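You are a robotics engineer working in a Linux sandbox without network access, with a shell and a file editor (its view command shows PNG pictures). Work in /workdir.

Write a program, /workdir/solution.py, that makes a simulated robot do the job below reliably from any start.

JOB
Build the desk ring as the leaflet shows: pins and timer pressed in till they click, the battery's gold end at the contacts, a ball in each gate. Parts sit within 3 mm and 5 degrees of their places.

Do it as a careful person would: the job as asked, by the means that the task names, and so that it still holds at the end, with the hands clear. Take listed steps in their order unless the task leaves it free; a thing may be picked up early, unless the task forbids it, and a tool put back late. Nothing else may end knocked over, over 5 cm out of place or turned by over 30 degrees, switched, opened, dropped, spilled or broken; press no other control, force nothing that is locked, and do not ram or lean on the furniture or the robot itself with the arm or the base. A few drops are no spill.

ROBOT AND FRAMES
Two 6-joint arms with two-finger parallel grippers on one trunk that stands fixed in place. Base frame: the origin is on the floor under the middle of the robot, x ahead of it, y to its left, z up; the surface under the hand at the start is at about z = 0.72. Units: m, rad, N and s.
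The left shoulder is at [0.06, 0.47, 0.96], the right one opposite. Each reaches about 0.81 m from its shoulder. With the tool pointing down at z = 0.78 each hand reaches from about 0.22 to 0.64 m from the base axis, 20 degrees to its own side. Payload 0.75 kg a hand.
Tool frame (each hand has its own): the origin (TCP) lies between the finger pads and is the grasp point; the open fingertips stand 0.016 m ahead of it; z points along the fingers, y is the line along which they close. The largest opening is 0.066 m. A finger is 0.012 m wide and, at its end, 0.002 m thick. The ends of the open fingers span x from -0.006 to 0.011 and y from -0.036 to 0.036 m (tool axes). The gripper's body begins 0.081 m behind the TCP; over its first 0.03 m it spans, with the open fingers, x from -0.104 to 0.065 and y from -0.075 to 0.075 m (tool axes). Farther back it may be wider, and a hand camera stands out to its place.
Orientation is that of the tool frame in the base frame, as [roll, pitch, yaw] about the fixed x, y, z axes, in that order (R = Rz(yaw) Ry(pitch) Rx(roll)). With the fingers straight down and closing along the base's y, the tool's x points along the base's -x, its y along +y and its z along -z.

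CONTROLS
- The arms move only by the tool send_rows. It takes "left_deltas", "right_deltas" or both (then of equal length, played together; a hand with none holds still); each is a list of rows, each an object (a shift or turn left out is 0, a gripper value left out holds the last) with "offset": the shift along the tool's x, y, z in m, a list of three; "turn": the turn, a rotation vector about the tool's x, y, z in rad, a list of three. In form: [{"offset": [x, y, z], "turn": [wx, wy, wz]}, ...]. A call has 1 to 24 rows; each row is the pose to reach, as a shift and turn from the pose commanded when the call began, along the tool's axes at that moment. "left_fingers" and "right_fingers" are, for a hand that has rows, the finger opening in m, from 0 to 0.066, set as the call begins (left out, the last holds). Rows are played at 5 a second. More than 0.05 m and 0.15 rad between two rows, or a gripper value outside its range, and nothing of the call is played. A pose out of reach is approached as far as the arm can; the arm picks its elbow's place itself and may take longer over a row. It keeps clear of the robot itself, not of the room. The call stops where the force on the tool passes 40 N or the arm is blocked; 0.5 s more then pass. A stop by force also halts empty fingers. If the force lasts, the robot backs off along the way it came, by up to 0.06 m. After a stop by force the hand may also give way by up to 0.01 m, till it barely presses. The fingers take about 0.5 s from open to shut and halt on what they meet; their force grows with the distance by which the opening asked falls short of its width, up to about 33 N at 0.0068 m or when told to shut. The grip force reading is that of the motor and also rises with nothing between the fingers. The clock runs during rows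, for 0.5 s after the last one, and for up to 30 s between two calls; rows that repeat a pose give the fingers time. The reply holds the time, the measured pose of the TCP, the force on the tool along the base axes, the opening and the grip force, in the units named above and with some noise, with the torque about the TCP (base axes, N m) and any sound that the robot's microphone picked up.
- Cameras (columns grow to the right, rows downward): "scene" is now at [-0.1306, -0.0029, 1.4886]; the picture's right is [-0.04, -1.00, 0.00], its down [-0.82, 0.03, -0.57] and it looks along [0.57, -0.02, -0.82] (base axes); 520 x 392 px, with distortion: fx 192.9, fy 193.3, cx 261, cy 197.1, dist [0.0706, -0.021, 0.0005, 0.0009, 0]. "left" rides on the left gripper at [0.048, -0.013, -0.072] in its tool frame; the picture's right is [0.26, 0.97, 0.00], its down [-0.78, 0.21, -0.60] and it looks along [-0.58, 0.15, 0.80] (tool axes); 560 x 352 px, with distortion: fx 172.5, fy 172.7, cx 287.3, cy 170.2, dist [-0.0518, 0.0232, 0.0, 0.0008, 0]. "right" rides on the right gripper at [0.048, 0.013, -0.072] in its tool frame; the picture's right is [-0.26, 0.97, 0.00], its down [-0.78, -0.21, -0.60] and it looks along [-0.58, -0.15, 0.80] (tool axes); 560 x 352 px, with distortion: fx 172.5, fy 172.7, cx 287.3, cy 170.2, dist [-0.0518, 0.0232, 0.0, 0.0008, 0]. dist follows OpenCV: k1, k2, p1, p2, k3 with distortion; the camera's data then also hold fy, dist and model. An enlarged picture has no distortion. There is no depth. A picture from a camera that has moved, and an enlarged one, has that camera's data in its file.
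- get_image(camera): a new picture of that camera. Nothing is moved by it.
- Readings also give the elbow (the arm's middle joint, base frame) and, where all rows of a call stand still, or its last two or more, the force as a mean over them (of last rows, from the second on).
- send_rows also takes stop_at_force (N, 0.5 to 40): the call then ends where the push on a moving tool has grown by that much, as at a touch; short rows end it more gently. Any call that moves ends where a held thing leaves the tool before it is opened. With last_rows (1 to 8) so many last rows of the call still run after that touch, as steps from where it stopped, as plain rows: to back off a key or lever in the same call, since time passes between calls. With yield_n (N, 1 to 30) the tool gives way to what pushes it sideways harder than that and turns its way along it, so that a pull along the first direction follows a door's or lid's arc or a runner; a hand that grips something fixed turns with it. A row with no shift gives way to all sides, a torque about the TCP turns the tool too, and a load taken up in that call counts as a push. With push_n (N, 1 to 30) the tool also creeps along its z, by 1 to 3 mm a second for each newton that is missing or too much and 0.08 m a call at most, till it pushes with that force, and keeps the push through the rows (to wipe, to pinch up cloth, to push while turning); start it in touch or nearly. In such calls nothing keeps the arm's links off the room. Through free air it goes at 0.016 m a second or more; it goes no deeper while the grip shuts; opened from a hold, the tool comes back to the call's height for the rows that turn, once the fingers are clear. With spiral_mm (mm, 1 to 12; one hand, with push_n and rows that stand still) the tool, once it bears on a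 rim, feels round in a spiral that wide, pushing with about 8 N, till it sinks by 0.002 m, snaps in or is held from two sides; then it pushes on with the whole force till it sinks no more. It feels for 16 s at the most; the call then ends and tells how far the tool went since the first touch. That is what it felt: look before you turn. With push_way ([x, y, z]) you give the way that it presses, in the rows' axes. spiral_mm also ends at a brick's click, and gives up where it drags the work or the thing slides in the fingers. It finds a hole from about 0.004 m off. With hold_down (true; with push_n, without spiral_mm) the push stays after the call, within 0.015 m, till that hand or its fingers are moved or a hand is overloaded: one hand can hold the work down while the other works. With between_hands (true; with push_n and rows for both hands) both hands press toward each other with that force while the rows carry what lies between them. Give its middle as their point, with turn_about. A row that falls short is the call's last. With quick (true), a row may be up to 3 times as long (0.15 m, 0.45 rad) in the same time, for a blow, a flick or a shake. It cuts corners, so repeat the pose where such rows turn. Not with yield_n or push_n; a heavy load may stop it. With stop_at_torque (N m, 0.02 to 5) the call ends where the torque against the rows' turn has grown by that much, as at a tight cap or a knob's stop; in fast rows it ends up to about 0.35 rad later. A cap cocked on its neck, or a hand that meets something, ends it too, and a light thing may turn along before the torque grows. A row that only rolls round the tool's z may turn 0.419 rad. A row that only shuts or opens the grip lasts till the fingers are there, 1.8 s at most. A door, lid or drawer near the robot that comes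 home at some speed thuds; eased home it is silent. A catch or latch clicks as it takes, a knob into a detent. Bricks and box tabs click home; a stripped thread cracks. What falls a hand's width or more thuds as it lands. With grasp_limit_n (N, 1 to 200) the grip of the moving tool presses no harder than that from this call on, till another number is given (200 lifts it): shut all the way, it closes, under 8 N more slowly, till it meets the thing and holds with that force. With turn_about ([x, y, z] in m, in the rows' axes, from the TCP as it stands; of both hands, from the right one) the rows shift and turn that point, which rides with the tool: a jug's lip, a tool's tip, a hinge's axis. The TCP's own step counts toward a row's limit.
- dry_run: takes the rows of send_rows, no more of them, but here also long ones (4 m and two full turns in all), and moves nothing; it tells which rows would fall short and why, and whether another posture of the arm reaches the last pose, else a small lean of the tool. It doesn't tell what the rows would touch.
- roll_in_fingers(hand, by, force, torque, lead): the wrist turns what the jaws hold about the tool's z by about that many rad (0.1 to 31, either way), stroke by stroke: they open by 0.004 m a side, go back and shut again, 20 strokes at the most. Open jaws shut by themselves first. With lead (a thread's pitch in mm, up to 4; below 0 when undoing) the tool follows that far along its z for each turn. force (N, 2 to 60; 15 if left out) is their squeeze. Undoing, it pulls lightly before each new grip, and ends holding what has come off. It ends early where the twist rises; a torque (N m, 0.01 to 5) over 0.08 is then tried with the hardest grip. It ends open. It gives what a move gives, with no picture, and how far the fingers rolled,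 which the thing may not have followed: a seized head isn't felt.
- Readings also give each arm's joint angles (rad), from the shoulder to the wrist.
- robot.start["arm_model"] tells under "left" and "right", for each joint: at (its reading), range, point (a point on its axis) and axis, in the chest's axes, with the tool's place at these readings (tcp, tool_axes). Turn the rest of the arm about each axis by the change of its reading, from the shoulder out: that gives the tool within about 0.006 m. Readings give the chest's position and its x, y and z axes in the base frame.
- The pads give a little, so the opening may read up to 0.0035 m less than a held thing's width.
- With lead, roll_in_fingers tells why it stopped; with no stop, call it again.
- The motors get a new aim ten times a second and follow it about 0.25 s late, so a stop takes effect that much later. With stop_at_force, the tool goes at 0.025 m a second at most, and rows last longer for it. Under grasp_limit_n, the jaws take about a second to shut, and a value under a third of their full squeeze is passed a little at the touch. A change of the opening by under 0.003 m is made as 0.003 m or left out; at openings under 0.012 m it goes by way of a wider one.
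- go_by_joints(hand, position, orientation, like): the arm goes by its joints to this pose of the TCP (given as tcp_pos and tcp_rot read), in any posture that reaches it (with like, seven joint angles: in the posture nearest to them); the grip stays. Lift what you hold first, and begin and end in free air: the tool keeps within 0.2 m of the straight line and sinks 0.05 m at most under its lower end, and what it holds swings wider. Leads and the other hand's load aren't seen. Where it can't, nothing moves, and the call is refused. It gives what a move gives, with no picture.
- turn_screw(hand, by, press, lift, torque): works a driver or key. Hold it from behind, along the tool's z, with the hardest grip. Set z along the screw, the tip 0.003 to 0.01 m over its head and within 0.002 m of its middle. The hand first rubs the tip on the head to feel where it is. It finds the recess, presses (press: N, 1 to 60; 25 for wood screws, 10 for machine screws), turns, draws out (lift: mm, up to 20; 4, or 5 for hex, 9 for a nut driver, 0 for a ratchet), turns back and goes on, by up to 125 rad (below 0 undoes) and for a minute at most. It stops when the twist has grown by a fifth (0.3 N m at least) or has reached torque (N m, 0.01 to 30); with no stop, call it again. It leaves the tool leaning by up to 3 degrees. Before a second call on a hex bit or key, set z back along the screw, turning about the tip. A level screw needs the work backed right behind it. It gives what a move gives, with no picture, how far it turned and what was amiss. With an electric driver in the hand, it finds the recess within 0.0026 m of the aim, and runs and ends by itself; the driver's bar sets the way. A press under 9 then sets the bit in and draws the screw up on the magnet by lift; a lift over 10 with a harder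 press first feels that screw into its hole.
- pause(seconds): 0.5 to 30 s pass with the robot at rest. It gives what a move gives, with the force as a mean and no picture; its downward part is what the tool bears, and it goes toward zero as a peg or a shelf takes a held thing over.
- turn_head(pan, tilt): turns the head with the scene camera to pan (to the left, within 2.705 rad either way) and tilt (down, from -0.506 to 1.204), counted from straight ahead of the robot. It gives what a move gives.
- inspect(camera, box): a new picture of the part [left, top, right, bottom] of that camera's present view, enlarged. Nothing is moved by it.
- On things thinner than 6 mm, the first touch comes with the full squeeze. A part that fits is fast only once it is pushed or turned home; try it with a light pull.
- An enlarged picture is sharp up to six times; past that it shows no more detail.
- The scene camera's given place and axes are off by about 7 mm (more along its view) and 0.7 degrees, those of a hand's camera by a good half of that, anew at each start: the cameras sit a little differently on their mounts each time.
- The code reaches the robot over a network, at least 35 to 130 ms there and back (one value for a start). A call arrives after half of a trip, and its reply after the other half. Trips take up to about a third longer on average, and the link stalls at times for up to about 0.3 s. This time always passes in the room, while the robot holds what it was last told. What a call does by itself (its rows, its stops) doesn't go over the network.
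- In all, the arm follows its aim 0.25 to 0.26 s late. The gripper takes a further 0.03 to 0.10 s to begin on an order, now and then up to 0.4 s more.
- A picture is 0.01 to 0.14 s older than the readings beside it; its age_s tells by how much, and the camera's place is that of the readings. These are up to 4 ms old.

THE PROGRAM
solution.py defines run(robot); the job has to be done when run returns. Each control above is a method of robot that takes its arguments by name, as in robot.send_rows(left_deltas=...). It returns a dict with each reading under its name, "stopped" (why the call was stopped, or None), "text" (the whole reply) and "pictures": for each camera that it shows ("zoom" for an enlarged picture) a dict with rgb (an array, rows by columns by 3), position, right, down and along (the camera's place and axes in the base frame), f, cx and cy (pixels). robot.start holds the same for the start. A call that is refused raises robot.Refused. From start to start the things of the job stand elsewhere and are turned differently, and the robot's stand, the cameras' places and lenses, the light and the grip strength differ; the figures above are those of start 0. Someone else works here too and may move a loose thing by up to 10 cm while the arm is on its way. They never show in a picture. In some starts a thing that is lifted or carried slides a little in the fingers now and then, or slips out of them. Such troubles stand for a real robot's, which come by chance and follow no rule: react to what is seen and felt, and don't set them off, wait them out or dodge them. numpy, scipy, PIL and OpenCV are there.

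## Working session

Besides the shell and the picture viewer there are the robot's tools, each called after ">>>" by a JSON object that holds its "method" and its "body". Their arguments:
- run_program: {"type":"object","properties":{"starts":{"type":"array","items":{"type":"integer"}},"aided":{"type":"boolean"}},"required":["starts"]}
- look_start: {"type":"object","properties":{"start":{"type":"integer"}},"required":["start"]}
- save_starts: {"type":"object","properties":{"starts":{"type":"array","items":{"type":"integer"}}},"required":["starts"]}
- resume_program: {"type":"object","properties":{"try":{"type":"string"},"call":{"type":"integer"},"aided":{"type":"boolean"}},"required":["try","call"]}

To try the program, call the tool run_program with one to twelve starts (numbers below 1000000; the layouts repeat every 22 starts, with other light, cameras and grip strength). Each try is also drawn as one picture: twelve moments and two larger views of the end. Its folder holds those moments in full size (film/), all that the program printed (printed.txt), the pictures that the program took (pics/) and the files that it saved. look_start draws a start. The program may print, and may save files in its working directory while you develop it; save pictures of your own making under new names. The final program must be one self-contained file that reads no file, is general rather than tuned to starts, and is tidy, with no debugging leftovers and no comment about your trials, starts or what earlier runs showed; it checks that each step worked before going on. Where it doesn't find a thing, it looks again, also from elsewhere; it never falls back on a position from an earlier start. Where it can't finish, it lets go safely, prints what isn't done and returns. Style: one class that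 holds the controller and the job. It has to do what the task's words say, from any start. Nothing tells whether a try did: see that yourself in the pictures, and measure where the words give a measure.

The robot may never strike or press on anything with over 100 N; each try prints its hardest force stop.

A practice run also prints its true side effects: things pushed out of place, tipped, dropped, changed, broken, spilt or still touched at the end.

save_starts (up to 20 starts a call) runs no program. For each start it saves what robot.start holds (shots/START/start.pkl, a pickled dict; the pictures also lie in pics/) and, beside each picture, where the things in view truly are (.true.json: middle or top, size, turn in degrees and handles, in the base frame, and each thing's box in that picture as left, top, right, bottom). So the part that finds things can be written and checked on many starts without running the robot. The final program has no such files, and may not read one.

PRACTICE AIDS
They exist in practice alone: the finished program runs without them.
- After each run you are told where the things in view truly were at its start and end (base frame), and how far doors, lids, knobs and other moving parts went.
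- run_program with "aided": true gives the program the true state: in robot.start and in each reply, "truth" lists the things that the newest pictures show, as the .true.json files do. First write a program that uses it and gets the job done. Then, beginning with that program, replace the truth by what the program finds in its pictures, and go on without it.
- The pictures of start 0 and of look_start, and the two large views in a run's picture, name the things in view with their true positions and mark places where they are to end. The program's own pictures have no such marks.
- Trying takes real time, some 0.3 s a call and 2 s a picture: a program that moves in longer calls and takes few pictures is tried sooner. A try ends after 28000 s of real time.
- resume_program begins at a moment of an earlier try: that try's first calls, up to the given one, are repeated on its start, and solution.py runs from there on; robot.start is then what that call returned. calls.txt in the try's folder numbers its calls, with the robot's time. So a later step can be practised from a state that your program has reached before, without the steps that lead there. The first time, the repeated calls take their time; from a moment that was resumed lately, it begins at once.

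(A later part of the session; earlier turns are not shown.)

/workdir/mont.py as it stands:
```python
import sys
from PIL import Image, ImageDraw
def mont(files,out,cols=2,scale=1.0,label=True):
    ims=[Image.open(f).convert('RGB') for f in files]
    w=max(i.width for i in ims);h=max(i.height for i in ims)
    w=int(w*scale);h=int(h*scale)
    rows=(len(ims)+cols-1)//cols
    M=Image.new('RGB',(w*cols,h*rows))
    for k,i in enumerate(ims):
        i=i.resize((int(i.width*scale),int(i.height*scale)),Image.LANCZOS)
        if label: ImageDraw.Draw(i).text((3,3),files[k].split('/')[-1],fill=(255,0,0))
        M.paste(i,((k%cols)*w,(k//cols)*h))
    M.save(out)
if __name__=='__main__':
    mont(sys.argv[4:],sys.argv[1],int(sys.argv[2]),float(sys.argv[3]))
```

```bash
cd /workdir; cat src/a_geom.py src/b_shape.py src/c_parts.py src/d_view.py
```

```text
import itertools

import cv2
import numpy as np
from scipy.spatial.transform import Rotation

MM = 1e-3
DEG = np.pi / 180
UP = np.array([0.0, 0.0, 1.0])


# ---------------------------------------------------------------- frames

def turn(vector):
    return cv2.Rodrigues(np.asarray(vector, float))[0]


def turn_of(rotation):
    return Rotation.from_matrix(rotation[:3, :3]).as_rotvec()


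def rot_x(a):
    c, s = np.cos(a), np.sin(a)
    return np.array([[1, 0, 0], [0, c, -s], [0, s, c]])


def rot_y(a):
    c, s = np.cos(a), np.sin(a)
    return np.array([[c, 0, s], [0, 1, 0], [-s, 0, c]])


def rot_z(a):
    c, s = np.cos(a), np.sin(a)
    return np.array([[c, -s, 0], [s, c, 0], [0, 0, 1]])


def frame(rotation=None, place=(0, 0, 0)):
    pose = np.eye(4)
    if rotation is not None:
        pose[:3, :3] = rotation
    pose[:3, 3] = place
    return pose


def shift(*place):
    return frame(None, place[0] if len(place) == 1 else place)


def inverse(pose):
    return frame(pose[:3, :3].T, -pose[:3, :3].T @ pose[:3, 3])


def apply(pose, points):
    return np.asarray(points) @ pose[:3, :3].T + pose[:3, 3]


def unit(v):
    return v / np.maximum(np.linalg.norm(v, axis=-1, keepdims=True), 1e-12)


def difference(pose, origin):
    """Shift and turn from origin to pose, along the axes that both are given in."""
    return np.r_[pose[:3, 3] - origin[:3, 3], turn_of(pose[:3, :3] @ origin[:3, :3].T)]


def displaced(pose, step):
    return frame(turn(step[3:]) @ pose[:3, :3], pose[:3, 3] + step[:3])


def heading(pose):
    return np.arctan2(pose[1, 0], pose[0, 0])


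def wrap(angle):
    return (angle + np.pi) % (2 * np.pi) - np.pi


def turn_between(a, b):
    axis = np.cross(a, b)
    return turn(unit(axis) * np.arctan2(np.linalg.norm(axis), a @ b))


# ---------------------------------------------------------------- shapes (drawn in mm)

def triangulate(points):
    """Triangles that fill a flat polygon, by clipping its ears."""
    normal = np.cross(points, np.roll(points, -1, 0)).sum(0)
    left, triangles = list(range(len(points))), []
    while len(left) > 3:
        for k in range(len(left)):
            ear = [left[k - 1], left[k], left[(k + 1) % len(left)]]
            a, b, c = points[ear]
            rest = points[[i for i in left if i not in ear]]
            sides = [np.cross(q - p, rest - p) @ normal for p, q in ((a, b), (b, c), (c, a))]
            if np.cross(b - a, c - b) @ normal > 0 and not (np.min(sides, 0) > 1e-9).any():
                break
        triangles.append(ear)
        left.pop(k)
    return triangles + [left]


def loft(rings, colour, caps=True):
    """The solid that runs through a series of equally long point rings."""
    rings = np.asarray(rings, float)
    count, size = rings.shape[:2]
    faces = [[r * size + i, r * size + (i + 1) % size, (r + 1) * size + (i + 1) % size, (r + 1) * size + i]
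             for r in range(count - 1) for i in range(size)]
    if caps:
        faces += [list(range(size))[::-1], list(range((count - 1) * size, count * size))]
    points = rings.reshape(-1, 3)
    volume = sum(np.cross(points[f], np.roll(points[f], -1, 0)).sum(0) @ points[f[0]] for f in faces)
    return points, [f[::-1] for f in faces] if caps and volume < 0 else faces, colour


def rectangle(x0, x1, y0, y1, z):
    return [(x0, y0, z), (x1, y0, z), (x1, y1, z), (x0, y1, z)]


def box(x0, x1, y0, y1, z0, z1, colour, bevel=0):
    rings = [rectangle(x0, x1, y0, y1, z0), rectangle(x0, x1, y0, y1, z1 - bevel)]
    if bevel:
        rings.append(rectangle(x0 + bevel, x1 - bevel, y0 + bevel, y1 - bevel, z1))
    return loft(rings, colour)


def circle(radius, z, x=0, y=0, count=24):
    a = np.arange(count) * 2 * np.pi / count
    radius = radius * (1 + 3.3 / count ** 2)
    return np.c_[x + radius * np.cos(a), y + radius * np.sin(a), np.full(count, z)]


def lathe(profile, colour, count=24):
    return loft([circle(r, z, count=count) for r, z in profile], colour)


def decal(ring, colour):
    return np.asarray(ring, float), [list(range(len(ring)))], colour


def moved(solid, rotation=None, place=(0, 0, 0)):
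    return apply(frame(rotation, place), solid[0]), solid[1], solid[2]


class Shape:
    """A rigid thing as triangles (for hiding) and as points along its edges (for fitting)."""

    def __init__(self, solids, spacing=1.5):
        corners, triangles, colours, edges, start = [], [], [], [], 0
        for points, faces, colour in solids:
            beside = {}
            for face in faces:
                ring = points[face]
                normal = unit(np.cross(ring - ring[0], np.roll(ring, -1, 0) - ring[0]).sum(0))
                fan = [[0, 1, 2], [0, 2, 3]] if len(face) == 4 else triangulate(ring)
                triangles += [[start + face[i] for i in t] for t in fan]
                colours += [colour] * len(fan)
                for a, b in zip(face, face[1:] + face[:1]):
                    beside.setdefault((min(a, b), max(a, b)), []).append(normal)
            for (a, b), normals in beside.items():
                sharp = len(normals) == 1 or normals[0] @ normals[1] < np.cos(24 * DEG)
                count = max(1, round(np.linalg.norm(points[a] - points[b]) / spacing))
                edges += [(start + a, start + b, (i + 0.5) / count, sharp, *normals[0], *normals[-1])
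                          for i in range(count)]
            corners.append(points)
            start += len(points)
        self.corners = np.vstack(corners) * MM
        self.triangles = self.corners[triangles]
        self.colours = np.array(colours)
        self.edges = edges = np.array(edges)
        a, b = self.corners[edges[:, :2].astype(int).T]
        self.points, self.tangents = a + (b - a) * edges[:, 2:3], unit(b - a)
        self.sharp, self.normals = edges[:, 3] > 0, (edges[:, 4:7], edges[:, 7:10])
        self.middle = (self.corners.min(0) + self.corners.max(0)) / 2
        self.radius = np.linalg.norm(self.corners - self.middle, axis=1).max()


def cast(triangles, rays):
    """Where rays from the origin first meet the triangles: share of the ray, and which triangle."""
    a, b, c = triangles.transpose(1, 0, 2)
    volume = np.einsum('ij,ij->i', a, np.cross(b, c))
    front = np.flatnonzero(volume < -1e-15)
    if not len(front) or not len(rays):
        return np.full(len(rays), np.inf), np.zeros(len(rays), int)
    a, b, c, rays = a[front], b[front], c[front], rays.astype(np.float32)
    u, v, w = (rays @ np.cross(p, q).T.astype(np.float32) for p, q in ((a, b), (b, c), (c, a)))
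    inside = np.maximum(np.maximum(u, v), w) <= 0
    share = np.where(inside, volume[front].astype(np.float32) / np.minimum(u + v + w, -1e-20), np.inf)
    first = share.argmin(1)
    return share[np.arange(len(rays)), first], front[first]


def finger_pair(opening, margin=0.0, root=-90):
    """Both fingers in the tool frame; with a margin they are drawn that much too large."""
    m = margin
    side = [(5 + m, 16 + m), (15.3 + m, -35.9), (22.3 + m, -44), (23 + m, -62), (17, -66), (17, -90), (-22, -90),
            (-29.1 - m, -51.6), (-5 - m, 16 + m)]
    if root > -90:
        side = [side[0], (5 + 0.1985 * (16 - root), root), (-5 - 0.357 * (16 - root), root), side[-1]]
    faces = [[(x, opening / 2 + start + slope * (16 - z), z) for x, z in side]
             for start, slope in ((-0.1 - m, 0.101), (1.8 + m, 0.45))]
    return [loft(np.array(faces) * (1, sign, 1), 'black') for sign in (1, -1)]


# ---------------------------------------------------------------- pictures

class View:
    """A picture with its camera's pose, and the things (shape, pose) that may hide others in it."""

    def __init__(self, picture, pose=None, hiding=()):
        self.rgb = picture['rgb']
        self.size = np.array(self.rgb.shape[1::-1])
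        self.focal = np.array([picture['f'], picture.get('fy', picture['f'])])
        self.centre = np.array([picture['cx'], picture['cy']]) - 0.5
        self.lens = np.array(picture.get('dist', np.zeros(5)), float)
        axes = np.array([picture['right'], picture['down'], picture['along']]).T
        self.told = frame(Rotation.from_matrix(axes).as_matrix(), picture['position'])
        self.pose = self.told if pose is None else pose
        self.hiding = list(hiding)
        self.tone = cv2.GaussianBlur(self.rgb.astype(np.float32), (0, 0), 0.6)

    def pixels(self, points):
        return self.image_of(apply(inverse(self.pose), points))

    def image_of(self, local):
        flat = local[..., :2] / np.maximum(local[..., 2:], 1e-3)
        if self.lens.any():
            k1, k2, p1, p2, _ = self.lens
            x, y = flat[..., 0], flat[..., 1]
            r2 = x * x + y * y
            capped = np.minimum(r2, 4.0)
            scale = 1 + k1 * capped + k2 * capped ** 2
            flat = np.stack([x * scale + 2 * p1 * x * y + p2 * (r2 + 2 * x * x),
                             y * scale + p1 * (r2 + 2 * y * y) + 2 * p2 * x * y], -1)
        return flat * self.focal + self.centre

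    def rays(self, pixels):
        flat = (np.asarray(pixels, float).reshape(-1, 1, 2) - self.centre) / self.focal
        flat = cv2.undistortPoints(flat, np.eye(3), self.lens)[:, 0]
        return np.c_[flat, np.ones(len(flat))] @ self.pose[:3, :3].T

    def on_plane(self, pixels, height):
        rays = self.rays(pixels)
        return self.pose[:3, 3] + rays * (height - self.pose[2, 3]) / np.minimum(rays[:, 2:], -1e-3)

    def inside(self, pixels, margin=2):
        return ((pixels > margin) & (pixels < self.size - 1 - margin)).all(-1)

    def clear(self, points):
        """Which of these points none of the other things hides."""
        free = np.ones(len(points), bool)
        rays = points - self.pose[:3, 3]
        for shape, pose in self.hiding:
            middle = apply(pose, shape.middle) - self.pose[:3, 3]
            near = np.flatnonzero(free & (np.linalg.norm(np.cross(unit(rays), middle), axis=1) < shape.radius))
            if len(near):
                share = cast(apply(pose, shape.triangles) - self.pose[:3, 3], rays[near])[0]
                free[near] = share > 0.997
        return free

    def outline(self, shape, pose, most=450):
        """The edge points of a shape that can be seen: their numbers, and which lie on its contour."""
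        eye = apply(inverse(pose), self.pose[:3, 3])
        rays = shape.points - eye
        facing = [np.einsum('ij,ij->i', unit(rays), n) for n in shape.normals]
        contour = (facing[0] < 0) != (facing[1] < 0)
        local = apply(inverse(self.pose) @ pose, shape.points)
        keep = (contour | shape.sharp & (np.maximum(*facing) < -0.04)) & (local[:, 2] > 0.01)
        keep &= self.inside(self.image_of(local), 3)
        chosen = np.flatnonzero(keep)
        chosen = chosen[np.linspace(0, len(chosen) - 1, min(len(chosen), 2 * most)).astype(int)]
        share = cast(shape.triangles - eye, rays[chosen])[0]
        chosen = chosen[(1 - share) * np.linalg.norm(rays[chosen], axis=1) < 0.5 * MM]
        chosen = chosen[self.clear(apply(pose, shape.points[chosen]))]
        chosen = chosen[np.linspace(0, len(chosen) - 1, min(len(chosen), most)).astype(int)]
        return chosen, contour[chosen]

    def project_edges(self, points, tangents):
        at = self.pixels(points)
        along = unit(self.pixels(points + tangents * 1e-4) - at)
        return at, np.c_[-along[:, 1], along[:, 0]]

    def edges_across(self, at, across, reach):
        """Along each line across an edge: the places of all colour steps, and their strength (else 0)."""
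        offsets = np.arange(-reach - 2, reach + 2.1, 0.5)
        profile = 0
        for side in (-1.5, 0, 1.5):
            base = at + side * np.c_[across[:, 1], -across[:, 0]]
            grid = (base[:, None] + across[:, None] * offsets[:, None]).astype(np.float32)
            profile = profile + cv2.remap(self.tone, grid, None, cv2.INTER_LINEAR, borderMode=cv2.BORDER_REPLICATE) / 3
        step = np.linalg.norm(profile[:, 4:] - profile[:, :-4], axis=2)
        before, here, after = step[:, :-2], step[:, 1:-1], step[:, 2:]
        peak = (here > before) & (here >= after)
        fine = 0.25 * (before - after) / np.minimum(before - 2 * here + after, -1e-6)
        level = np.sqrt(profile[:, 3:-3].mean(2) + 12) / 10
        return offsets[3:-3] + np.where(peak, fine, 0), np.where(peak, here / level, 0)

    def match(self, at, across, width):
        """The offset to the likeliest edge beside each point, and how much it counts."""
        offsets, strength = self.edges_across(at, across, int(2.5 * width + 2))
        strength = np.maximum(strength - 5, 0)
        strength = strength / (strength + 25)
        best = (strength * np.exp(-0.5 * (offsets / (1.3 * width)) ** 2)).argmax(1)
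        rows = np.arange(len(at))
        return offsets[rows, best], strength[rows, best]


def fit(views, shape, pose, spread, widths=(6, 4, 2.5, 1.5, 1, 1), prior=None):
    """Move a shape till its edges lie on those in the pictures.

    spread: how far the pose may be off the prior, along and about the three axes of the views' frame.
    Returns the pose, the share of its visible edges that were met, and the pose's uncertainty."""
    prior = pose if prior is None else prior
    centred = shift(shape.middle)
    pose, prior = pose @ centred, prior @ centred
    belief = np.diag(1 / np.asarray(spread, float) ** 2)
    knowledge, quality, seen = belief, 0.0, None
    for number, width in enumerate(widths):
        if number % 2 == 0:
            seen = [view.outline(shape, pose @ inverse(centred))[0] for view in views]
        found = []
        for view, chosen in zip(views, seen):
            if len(chosen) >= 6:
                local = shape.points[chosen] - shape.middle
                at, across = view.project_edges(apply(pose, local), shape.tangents[chosen] @ pose[:3, :3].T)
                offset, weight = view.match(at, across, width)
                found.append((view, local, at + across * offset[:, None], across, weight))
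        if not found:
            break
        for _ in range(2):
            knowledge, pull, met = belief.copy(), belief @ difference(prior, pose), []
            for view, local, goal, across, weight in found:
                points = apply(pose, local)
                at = view.pixels(points)
                miss = np.einsum('ij,ij->i', goal - at, across)
                slope = np.stack([np.einsum('ij,ij->i', view.pixels(points + 1e-5 * axis) - at, across)
                                  for axis in np.eye(3)], 1) / 1e-5
                slope = np.c_[slope, np.cross(points - pose[:3, 3], slope)]
                trust = weight / (1 + (miss / (0.7 * width)) ** 2) ** 2 / (0.7 + 0.8 * width) ** 2
                knowledge += slope.T @ (slope * trust[:, None])
                pull += slope.T @ (trust * miss)
                met.append(np.minimum(weight * 2, 1) * np.exp(-0.5 * (miss / 0.9) ** 2))
            pose = displaced(pose, np.linalg.solve(knowledge, pull))
            quality = np.concatenate(met).mean()
    return pose @ inverse(centred), quality, np.sqrt(np.diag(np.linalg.inv(knowledge)))
```

```bash
cd /workdir; cat vt.py tmp/models0.py; cat solution.py
```

```text
"dev tools: load sources, pictures; overlay; fit model parameters"
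import glob, json, os, sys, pickle
from PIL import Image
for _f in sorted(glob.glob('/workdir/src/[a-y]_*.py')): exec(compile(open(_f).read(),_f,'exec'))
np.set_printoptions(precision=4,suppress=True,linewidth=170)
def loadpic(f):
    p=json.load(open(f[:-4]+'.json')); p['rgb']=np.array(Image.open(f).convert('RGB')); return p
def overlay(view,items,scale=2,crop=None,gain=1.0):
    im=np.clip(255*(view.rgb/255.)**(1/gain),0,255).astype(np.uint8)
    im=cv2.resize(im,None,fx=scale,fy=scale,interpolation=cv2.INTER_CUBIC)
    pts=[]
    for k,(shape,pose) in enumerate(items):
        ch,con=view.outline(shape,pose,1500)
        if len(ch)==0: continue
        px=(view.pixels(apply(pose,shape.points[ch]))+.5)*scale-.5; pts.append(px)
        for p in px: cv2.circle(im,(int(p[0]*16),int(p[1]*16)),12,[(0,255,255),(255,0,255),(255,255,0),(0,0,255)][k%4],-1,cv2.LINE_AA,4)
    if crop and pts:
        c=(pts[0].min(0)+pts[0].max(0))/2; H,W=im.shape[:2]
        x=int(np.clip(c[0]-crop[0]/2,0,max(0,W-crop[0]))); y=int(np.clip(c[1]-crop[1]/2,0,max(0,H-crop[1])))
        im=im[y:y+crop[1],x:x+crop[0]]
    return im
def sheet(ims,cols,out='/workdir/tmp/m.png',labels=None):
    h=max(i.shape[0] for i in ims); w=max(i.shape[1] for i in ims)
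    M=np.zeros((h*((len(ims)+cols-1)//cols),w*cols,3),np.uint8)
    for k,i in enumerate(ims):
        i=np.ascontiguousarray(i)
        if labels: cv2.putText(i,str(labels[k]),(3,14),0,0.45,(255,0,0),1,cv2.LINE_AA)
        M[k//cols*h:k//cols*h+i.shape[0],k%cols*w:k%cols*w+i.shape[1]]=i
    Image.fromarray(M).save(out)
def fitparams(build,P,free,views,poses,widths=(4,3,2,1.5,1,1),spacing=1.0,sig=3.0):
    P=dict(P); P0=dict(P); poses=list(poses); n=len(free)
    for width in widths:
        S=Shape(build(P),spacing)
        dC=[]
        for k in free:
            Q=dict(P); Q[k]+=0.01; dC.append((np.vstack([s[0] for s in build(Q)])*MM-S.corners)/0.01)
        N=n+6*len(views); H=np.eye(N)*1e-3; g=np.zeros(N); rs=[]
        H[:n,:n]=np.eye(n)/sig**2; g[:n]=[(P0[k]-P[k])/sig**2 for k in free]
        for j,(v,X) in enumerate(zip(views,poses)):
            ch=v.outline(S,X,1500)[0]; pts=apply(X,S.points[ch])
            at,ac=v.project_edges(pts,S.tangents[ch]@X[:3,:3].T); off,w=v.match(at,ac,width)
            sl=np.stack([np.einsum('ij,ij->i',v.pixels(pts+1e-5*a)-at,ac) for a in np.eye(3)],1)/1e-5
            J=np.zeros((len(ch),N)); J[:,n+6*j:n+6*j+6]=np.c_[sl,np.cross(pts-X[:3,3],sl)]
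            e=S.edges[ch]; a=e[:,0].astype(int); b=e[:,1].astype(int); t=e[:,2:3]
            for k in range(n): J[:,k]=np.einsum('ij,ij->i',(dC[k][a]*(1-t)+dC[k][b]*t)@X[:3,:3].T,sl)
            tr=w/(1+(off/(.7*width))**2)**2/(0.5*width)**2
            H+=J.T@(J*tr[:,None]); g+=J.T@(tr*off); rs.append(round(float((np.minimum(w*2,1)*np.exp(-.5*(off/.9)**2)).mean()),2))
        d=np.linalg.solve(H,g)
        for k in range(n): P[free[k]]+=d[k]
        poses=[displaced(X,d[n+6*j:n+6*j+6]) for j,X in enumerate(poses)]
    sd=np.sqrt(np.diag(np.linalg.inv(H)))
    print(rs,' '.join(f"{k}={P[k]:.2f}({sd[i]:.2f})" for i,k in enumerate(free)))
    return P,poses
def coarse(v,S,X,rng=90,yaws=(0,)):
    "shift search on oriented gradients"
    gx=cv2.Sobel(v.tone,cv2.CV_32F,1,0)/4; gy=cv2.Sobel(v.tone,cv2.CV_32F,0,1)/4
    maps=[]
    for a in np.arange(8)*np.pi/8:
        m=np.linalg.norm(gx*np.cos(a)+gy*np.sin(a),axis=2); m=cv2.dilate((m/(m+30)).astype(np.float32),np.ones((5,5))); maps.append(np.pad(cv2.GaussianBlur(m,(0,0),2),rng))
    best=None
    for y in yaws:
        Y=X@frame(rot_z(y)); ch,con=v.outline(S,Y,300)
        at,ac=v.project_edges(apply(Y,S.points[ch]),S.tangents[ch]@Y[:3,:3].T)
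        b=np.round(np.arctan2(ac[:,1],ac[:,0])/np.pi*8).astype(int)%8
        sc=sum(maps[k][int(p[1]):int(p[1])+2*rng,int(p[0]):int(p[0])+2*rng] for p,k in zip(at,b))/len(at)
        i=np.unravel_index(sc.argmax(),sc.shape)
        if best is None or sc[i]>best[0]: best=(sc[i],Y,np.array(i[::-1])-rng)
    _,Y,d=best; c=apply(Y,S.middle); e=v.pose[:3,3]
    R=turn_between(unit(c-e),unit(v.rays(v.pixels(c)+d)[0]))
    return shift(e)@frame(R)@shift(-e)@Y
def toolpose(r,h): return frame(Rotation.from_euler('xyz',r[h+'_tcp_rot']).as_matrix(),r[h+'_tcp_pos'])
def calib(pics,r,h,ws):
    C=inverse(toolpose(r,h))@View(pics[0]).told
    S=Shape(finger_pair(ws*1e3,root=-34),0.7); S.sharp[:]=False
    keep=S.points[:,2]>-0.030
    S.points,S.tangents,S.sharp,S.normals=S.points[keep],S.tangents[keep],S.sharp[keep],[n[keep] for n in S.normals]
    vs=[View(p,C) for p in pics]; v=vs[0]
    ch=v.outline(S,np.eye(4),150)[0]
    g=v.tone.mean(2); m=cv2.GaussianBlur(np.minimum(np.hypot(cv2.Sobel(g,cv2.CV_32F,1,0),cv2.Sobel(g,cv2.CV_32F,0,1)),200),(0,0),2)
    D=np.array(list(itertools.product(np.arange(-14,14.1,1)*MM,repeat=3)))
    d=D[cv2.remap(m,v.pixels(S.points[ch][None]-D[:,None]).astype(np.float32),None,1).mean(1).argmax()]
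    X,q,sd=fit(vs,S,shift(-d),[.005]*3+[.4*DEG]*3,(6,4,3,3,2,2,1.5,1,1,1))
    return inverse(X)@C,q,difference(inverse(X)@C,C)
def track_profile(P):
    a=np.linspace(0,np.pi,11); c=np.arcsin((P['cz']-P['H'])/P['cr']); a=np.linspace(c,np.pi-c,11)
    ch=[(P['cr']*np.cos(t),P['cz']-P['cr']*np.sin(t)) for t in a]
    return [(-P['W'],0),(P['W'],0),(P['W'],P['sh']),(P['tw'],P['H'])]+ch+[(-P['tw'],P['H']),(-P['W'],P['sh'])]
def tenons(P,colour):
    t=loft([[(P['L'],-P['t0']+b*1.05,z),(P['t2']-b,-P['t1']+b*1.3,z),(P['t2']-b,P['t1']-b*1.3,z),(P['L'],P['t0']-b*1.05,z)] for z,b in ((0,0),(P['tz'],0),(P['tz1'],P['tb']))],colour)
    return [t,moved(t,rot_z(np.pi))]
def gate(P):
    pr=track_profile(P)
    pad=box(-P['px'],P['px'],P['W'],P['py'],P['pz0'],P['pz1'],'black')
    return [loft([[(x,y,z) for y,z in pr] for x in(-P['L'],P['L'])],'orange'),pad,moved(pad,rot_z(np.pi))]+tenons(P,'orange')
def coil(P):
    ax=lambda s: moved(s,rot_y(np.pi/2),(0,0,P['cz']))
    fl=ax(lathe([(P['fr'],P['f0']),(P['fr'],P['f1'])],'black',32)); hole=ax(decal(circle(P['hr'],P['f1']+.02),'black'))
    return [box(-P['L'],P['L'],-P['W'],P['W'],0,P['bz'],'black'),fl,hole,moved(fl,rot_z(np.pi)),moved(hole,rot_z(np.pi)),ax(lathe([(P['wr'],-P['f0']),(P['wr'],P['f0'])],'orange',32))]+tenons(P,'black')
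def curve(P):
    pr=track_profile(P)
    body=loft([[((P['R']+y)*np.sin(a),(P['R']+y)*np.cos(a)-P['R'],z) for y,z in pr] for a in np.linspace(-np.pi/4+P['gap']/70,np.pi/4-P['gap']/70,19)],'track')
    ring=[(P['lw'],P['W']-1),(P['lw'],P['ly']-np.sqrt(P['lr']**2-P['lw']**2))]+[(P['lr']*np.cos(a),P['ly']+P['lr']*np.sin(a)) for a in np.linspace(-.2,np.pi+.2,15)]
    ring+=[(-x,y) for x,y in ring[1::-1]]
    lug=loft([[(x,y,z) for x,y in ring] for z in(0,P['lz'])],'track')
    return [body,lug,decal(circle(P['hr'],P['lz']+.02,0,P['ly']),'track')]
def timer(P):
    return [box(-P['L'],P['L'],-P['W'],P['W'],P['z0'],P['H'],'purple'),decal(rectangle(-P['dx'],P['dx'],P['d0'],P['d1'],P['H']+.05),'black'),decal(rectangle(-P['sx'],P['sx'],P['s0'],P['s1'],P['H']+.05),'white')]
def board(P):
    S=P['S']
    o=[box(-S,S,-S,S,-P['th'],0,'wood')]
    rib=lambda c: loft([rectangle(-P['rx']+b,P['rx']-b,P['rc']-P['ry']+b,P['rc']+P['ry']-b,z) for z,b in((0,0),(P['rz0'],0),(P['rz'],P['rb']))],c)
    for k in range(4):
        o+=[moved(rib('orange' if k%2 else 'black'),rot_z(k*np.pi/2)),moved(decal(circle(P['hr'],.02,P['hc'],P['hc']),'black'),rot_z(k*np.pi/2))]
    z=P['sz']
    o+=[box(-P['sx'],P['sx'],P['s0'],P['s1'],0,z,'slate'),decal(rectangle(-P['wx'],P['wx'],P['w0'],P['w1'],z+.05),'white')]
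    o+=[decal(rectangle(P['a0'],P['a1'],P['a2'],P['a3'],z+.05),'black'),decal(rectangle(P['c0'],P['c1'],P['c2'],P['c3'],z+.05),'black')]
    bx,b0,b1,bz=P['bx'],P['b0'],P['b1'],P['bz']
    o+=[loft([rectangle(-bx+i,bx-i,b0+i,b1-i,z) for i,z in((0,0),(0,bz),(P['bi0'],bz),(P['bi'],P['bz0']),(P['bi'],0))],'black',caps=False)]
    m=(b0+b1)/2
    o+=[box(bx,P['gx'],m+P['g0'],m+P['g1'],0,P['gz'],'gold'),box(bx,P['gx'],m-P['g1'],m-P['g0'],0,P['gz'],'gold')]
    return o
FK=['A','F','G','H','I','J','K','L','M','N','B']
def finger(P,w):
    inner=lambda z: P['y0']+P['sl']*(16-z)
    ring=[(P[k+'x'],P[k+'z']) for k in FK]
    a=[(x,w/2+inner(z),z) for x,z in ring]; b=[(x,w/2+inner(z)+P['t0']+P['ts']*min(16-z,P['tm']),z) for x,z in ring]
    hole=[(P[k+'x'],w/2+inner(P[k+'z'])-.02,P[k+'z']) for k in 'CED']
    o=[loft([a,b],'black')]
    o.append(loft([[(x,-y,z) for x,y,z in r] for r in(a,b)],'black'))
    return o
import sys; sys.path.insert(0,'/workdir')
from dev import *
import pickle
np.set_printoptions(precision=4,suppress=True,linewidth=160)
def run(robot):
    b=Bot(robot); log=[]; rng=np.random.default_rng(1)
    B=[t for t in robot.start['truth'] if t['name']=='ring board'][0]; c=np.array(B['centre'])
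    def rec(h,tag,pic=True,zoom=None):
        p=b.pic(h) if pic else None
        z=b.call('inspect',camera=h,box=zoom)['pictures']['zoom'] if zoom else None
        log.append(dict(h=h,tag=tag,cmd=b.cmd[h].copy(),r={k:v for k,v in b.last.items() if k not in('pictures','text')},pic=p,zoom=z,B=B))
    def ok(h,M):
        q=KIN[h].ik(M)
        return q is not None and (q>Kin.LO+.1).all() and (q<Kin.HI-.1).all() and q[4]>0.35 and q[2]>0.5
    park={'left':tool([0.3,0.55,1.05]),'right':tool([0.3,-0.55,1.05])}
    for h in park: b.joints(h,park[h])
    for h in park:
        b.joints(h,tool([0.5,park[h][1,3],1.15],0,1.2))
        for w in (0.066,0.045,0.03,0.016,0.0,0.066):
            b.move(h,b.cmd[h],fingers=w,hold=4); rec(h,'fing',True,[190,100,390,226])
        b.joints(h,tool([0.40,c[1]-KIN[h].s*0.15,0.95]))
        n=0
        while n<14:
            yaw=rng.uniform(-2.6,2.6); M=tool(c+[rng.uniform(-.1,.1),rng.uniform(-.12,.12),rng.uniform(.09,.17)],yaw,rng.uniform(-.3,.6))
            e=(M@np.r_[0.02,0,0,1])[:3]+M[:3,2]*(M[2,3]-.73)
            if not ok(h,M) or np.abs(e-c)[:2].max()>0.08 or M[0,3]>c[0]+.06: continue
            try: b.joints(h,M)
            except robot.Refused as e: print(e); continue
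            n+=1; rec(h,'board')
        # press
        M=tool(c+[-0.06,-KIN[h].s*0.07,0.06],KIN[h].s*0.6,0.15)
        b.joints(h,T(M[:3,:3],M[:3,3]+[0,0,.08])); b.move(h,M,fingers=0.02,hold=2); rec(h,'press')
        for dz in (0.02,0.035,0.05,0.065,0.08,0.1,0.08,0.05,0.035,0.02,0):
            b.move(h,T(M[:3,:3],M[:3,3]-[0,0,dz]),step=0.005,hold=2); rec(h,'press'); b.show(h)
        b.move(h,T(M[:3,:3],M[:3,3]+[0,0,.1]),fingers=0.066)
        b.joints(h,park[h])
    pickle.dump(log,open('log.pkl','wb'))
```

View /workdir/start0/pics/000_scene.png

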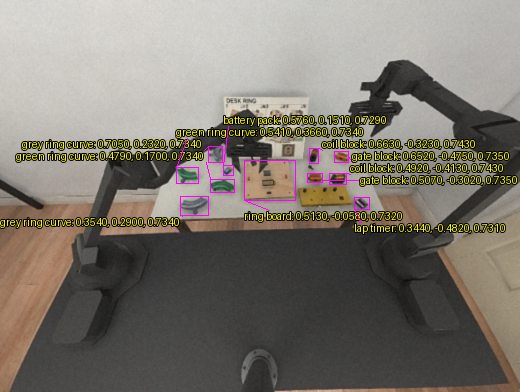

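```bash
cd /workdir; cat tmp/f3.py tmp/f4.py; ls runs/005_start0/pics | head -50; ls runs/003_start0/pics; ls runs/009_start7
```

```text
exec(open('/workdir/vt.py').read()); exec(open('/workdir/tmp/models0.py').read())
P=dict(y0=.2,sl=.095,t0=2,ts=.27,tm=100,Ax=4.7,Az=16,Bx=-4.7,Bz=16,Fx=16,Fz=-38.7,Gx=21,Gz=-45,Hx=25,Hz=-50,Ix=26,Iz=-56,Jx=23,Jz=-62,Kx=17,Kz=-66,Lx=17,Lz=-90,Mx=-22,Mz=-90,Nx=-25,Nz=-56,Cx=-1.4,Cz=-2.4,Dx=-20.2,Dz=-55.9,Ex=7.1,Ez=-43.5)
cams=[]
for s in (7,14,16):
    L=pickle.load(open(f'runs/009_start{s}/log.pkl','rb'))
    for h in('right','left'):
        F=[l for l in L if l['tag']=='fing' and l['h']==h][:4]; l=F[0]
        H=frame(Rotation.from_euler('xyz',l['r'][h+'_tcp_rot']).as_matrix(),l['r'][h+'_tcp_pos'])
        C=inverse(H)@View(l['pic']).told
        vs=[(View(l[k],C),l['r'][h+'_gripper_width']*1e3) for l in F for k in('pic','zoom')]
        v=vs[0][0]; S=Shape(finger(P,66)); ch,con=v.outline(S,np.eye(4)); ch=ch[con&(S.points[ch,2]>-.035)]
        g=v.tone.mean(2); gx,gy=cv2.Sobel(g,cv2.CV_32F,1,0),cv2.Sobel(g,cv2.CV_32F,0,1); m=cv2.GaussianBlur(np.minimum(np.hypot(gx,gy),200),(0,0),2)
        def sc(d):
            p=v.pixels(S.points[ch]-d); return cv2.remap(m,p[None].astype(np.float32),None,1).mean()
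        d=max(itertools.product(np.arange(-12,13,1.5)*MM,repeat=3),key=lambda d:sc(np.array(d)))
        cams.append([vs,shift(-np.array(d))]); print(s,h,np.array(d)*1e3)
free=[k for k in P if k not in('Az','Lz','Mz','Bx','Lx','Mx','tm') and k[0] not in 'CDE']; P0=dict(P); n=len(free)
for width in (8,6,4,4,3,3,2,2,1.5,1):
    N=n+6*len(cams); Hs=np.eye(N)*1e-3; g=np.zeros(N); rs=[]
    sg=np.array([.05 if k in('sl','ts') else 3 for k in free]); Hs[:n,:n]=np.diag(1/sg**2); g[:n]=np.array([P0[k]-P[k] for k in free])/sg**2
    for j,(vs,X) in enumerate(cams):
        i=n+6*j+3; Hs[i:i+3,i:i+3]+=np.eye(3)/(.4*DEG)**2; g[i:i+3]-=turn_of(X)/(.4*DEG)**2
        for v,w in vs:
            S=Shape(finger(P,w),1); dC=[]
            for k in free:
                Q=dict(P); Q[k]+=1e-3; Q['Bx']=-Q['Ax']; dC.append((np.vstack([s[0] for s in finger(Q,w)])*MM-S.corners)/1e-3)
            ch,con=v.outline(S,X,1500); ch=ch[con]; pts=apply(X,S.points[ch])
            at,ac=v.project_edges(pts,S.tangents[ch]@X[:3,:3].T); off,wt=v.match(at,ac,width)
            sl=np.stack([np.einsum('ij,ij->i',v.pixels(pts+1e-5*a)-at,ac) for a in np.eye(3)],1)/1e-5
            J=np.zeros((len(ch),N)); J[:,n+6*j:n+6*j+6]=np.c_[sl,np.cross(pts-X[:3,3],sl)]
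            e=S.edges[ch]; a=e[:,0].astype(int); b=e[:,1].astype(int); t=e[:,2:3]
            for k in range(n): J[:,k]=np.einsum('ij,ij->i',(dC[k][a]*(1-t)+dC[k][b]*t)@X[:3,:3].T,sl)
            tr=wt/(1+(off/(.7*width))**2)**2/(width)**2*np.where(S.points[ch,2]>-.04,1,.15)
            Hs+=J.T@(J*tr[:,None]); g+=J.T@(tr*off); rs.append(float((np.minimum(wt*2,1)*np.exp(-.5*(off/.9)**2)).mean()))
    d=np.linalg.solve(Hs,g)
    for k in range(n): P[free[k]]+=d[k]
    P['Bx']=-P['Ax']
    for j,c in enumerate(cams): c[1]=displaced(c[1],d[n+6*j:n+6*j+6])
print(np.mean(rs),{k:round(float(v),3) for k,v in P.items()})
for vs,X in cams: print(-X[:3,3]*1e3,turn_of(X)/DEG)
sheet([overlay(cams[j][0][k][0],[(Shape(finger(P,cams[j][0][k][1]),1),cams[j][1])],1,None,2) for j in(0,3,4) for k in(0,6,3)],3)
exec(open('/workdir/vt.py').read()); exec(open('/workdir/tmp/models0.py').read())
ds=[]
for s in range(20):
    d=pickle.load(open(f'shots/{s}/start.pkl','rb'))
    for h in('left','right'):
        C,q,df=calib([d['pictures'][h]],d,h,d[h+'_gripper_width']); ds.append(np.r_[df[:3]*1e3,df[3:]/DEG,q])
ds=np.array(ds); print(ds.mean(0),ds.std(0),ds.min(0),ds.max(0),sep='\n')
P=dict(S=122,th=12,rx=11,ry=5,rc=97,rz0=4,rz=6,rb=1.5,hr=4,hc=100.5,sx=18,s0=14,s1=50,sz=9,wx=16,w0=45,w1=49,a0=-10,a1=10,a2=39,a3=42,c0=-10,c1=3,c2=22,c3=25,bx=28,b0=-51,b1=-17,bz=10,bi0=1.5,bi=3.5,bz0=7,gx=36,g0=2,g1=10,gz=8)
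S=Shape(board(P),2); data=[]
for s in (7,14,16):
    L=pickle.load(open(f'runs/009_start{s}/log.pkl','rb'))
    for h in('right','left'):
        F=[l for l in L if l['tag']=='fing' and l['h']==h]; l=F[0]
        C,q,df=calib([l['pic'],l['zoom']],l['r'],h,0.066); print(s,h,round(q,2),df[:3]*1e3,df[3:]/DEG)
        for l in L:
            if l['h']!=h or l['tag']=='fing': continue
            H=toolpose(l['r'],h); C0=inverse(H)@View(l['pic']).told
            v=View(l['pic'],H@C,[(Shape(finger_pair(l['r'][h+'_gripper_width']*1e3,1),50),H)])
            X0=frame(rot_z(l['B']['yaw']*DEG),l['B']['centre'])
            X,q,sd=fit([v],S,coarse(v,S,X0,30),[.02]*3+[.05]*3,(8,6,4,4,3,2,1.5,1))
            data.append(dict(s=s,h=h,tag=l['tag'],v=v,X=X,X0=X0,q=q,H=H,r=l['r'],cmd=l['cmd']))
print(np.array([d['q'] for d in data]).round(2))
good=[d for d in data if d['tag']=='board' and d['q']>.55]
P,Xs=fitparams(board,P,[k for k in P if k not in('S',)],[d['v'] for d in good],[d['X'] for d in good],(2,2,1.5,1,1,.8,.8),1.5)
for d in data: del d['v'].tone
pickle.dump((P,[{**d,'v':d['v'].__dict__} for d in data]),open('tmp/bdata.pkl','wb')) if False else None
import builtins
S=Shape(board(P),2); out=[]
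for d in data:
    v=d['v']; v.tone=cv2.GaussianBlur(v.rgb.astype(np.float32),(0,0),.6)
    X,q,sd=fit([v],S,d['X'],[.02]*3+[.05]*3,(3,2,1.5,1,1,1)); out.append({**{k:d[k] for k in d if k!='v'},'X':X,'q':q,'sd':sd})
pickle.dump((P,out),open('tmp/bdata.pkl','wb'))
000_left.json
000_left.png
000_right.json
000_right.png
000_scene.json
000_scene.png
003_right.json
003_right.png
006_right.json
006_right.png
007_zoom.json
007_zoom.png
008_zoom.json
008_zoom.png
009_zoom.json
009_zoom.png
010_zoom.json
010_zoom.png
011_zoom.json
011_zoom.png
012_zoom.json
012_zoom.png
014_right.json
014_right.png
015_zoom.json
015_zoom.png
016_zoom.json
016_zoom.png
017_zoom.json
017_zoom.png
000_left.json
000_left.png
000_right.json
000_right.png
000_scene.json
000_scene.png
005_scene.json
005_scene.png
006_zoom.json
006_zoom.png
007_zoom.json
007_zoom.png
008_zoom.json
008_zoom.png
009_zoom.json
009_zoom.png
010_zoom.json
010_zoom.png
011_zoom.json
011_zoom.png
calls.txt
film
film.png
log.pkl
pics
printed.txt
solution.py
```

```bash
cd /workdir; python3 mont.py tmp/m.png 3 1 runs/005_start0/pics/{006_right,007_zoom,008_zoom,009_zoom,010_zoom,011_zoom,012_zoom,014_right,015_zoom,016_zoom,017_zoom,003_right}.png
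```

```text
(no output)
```

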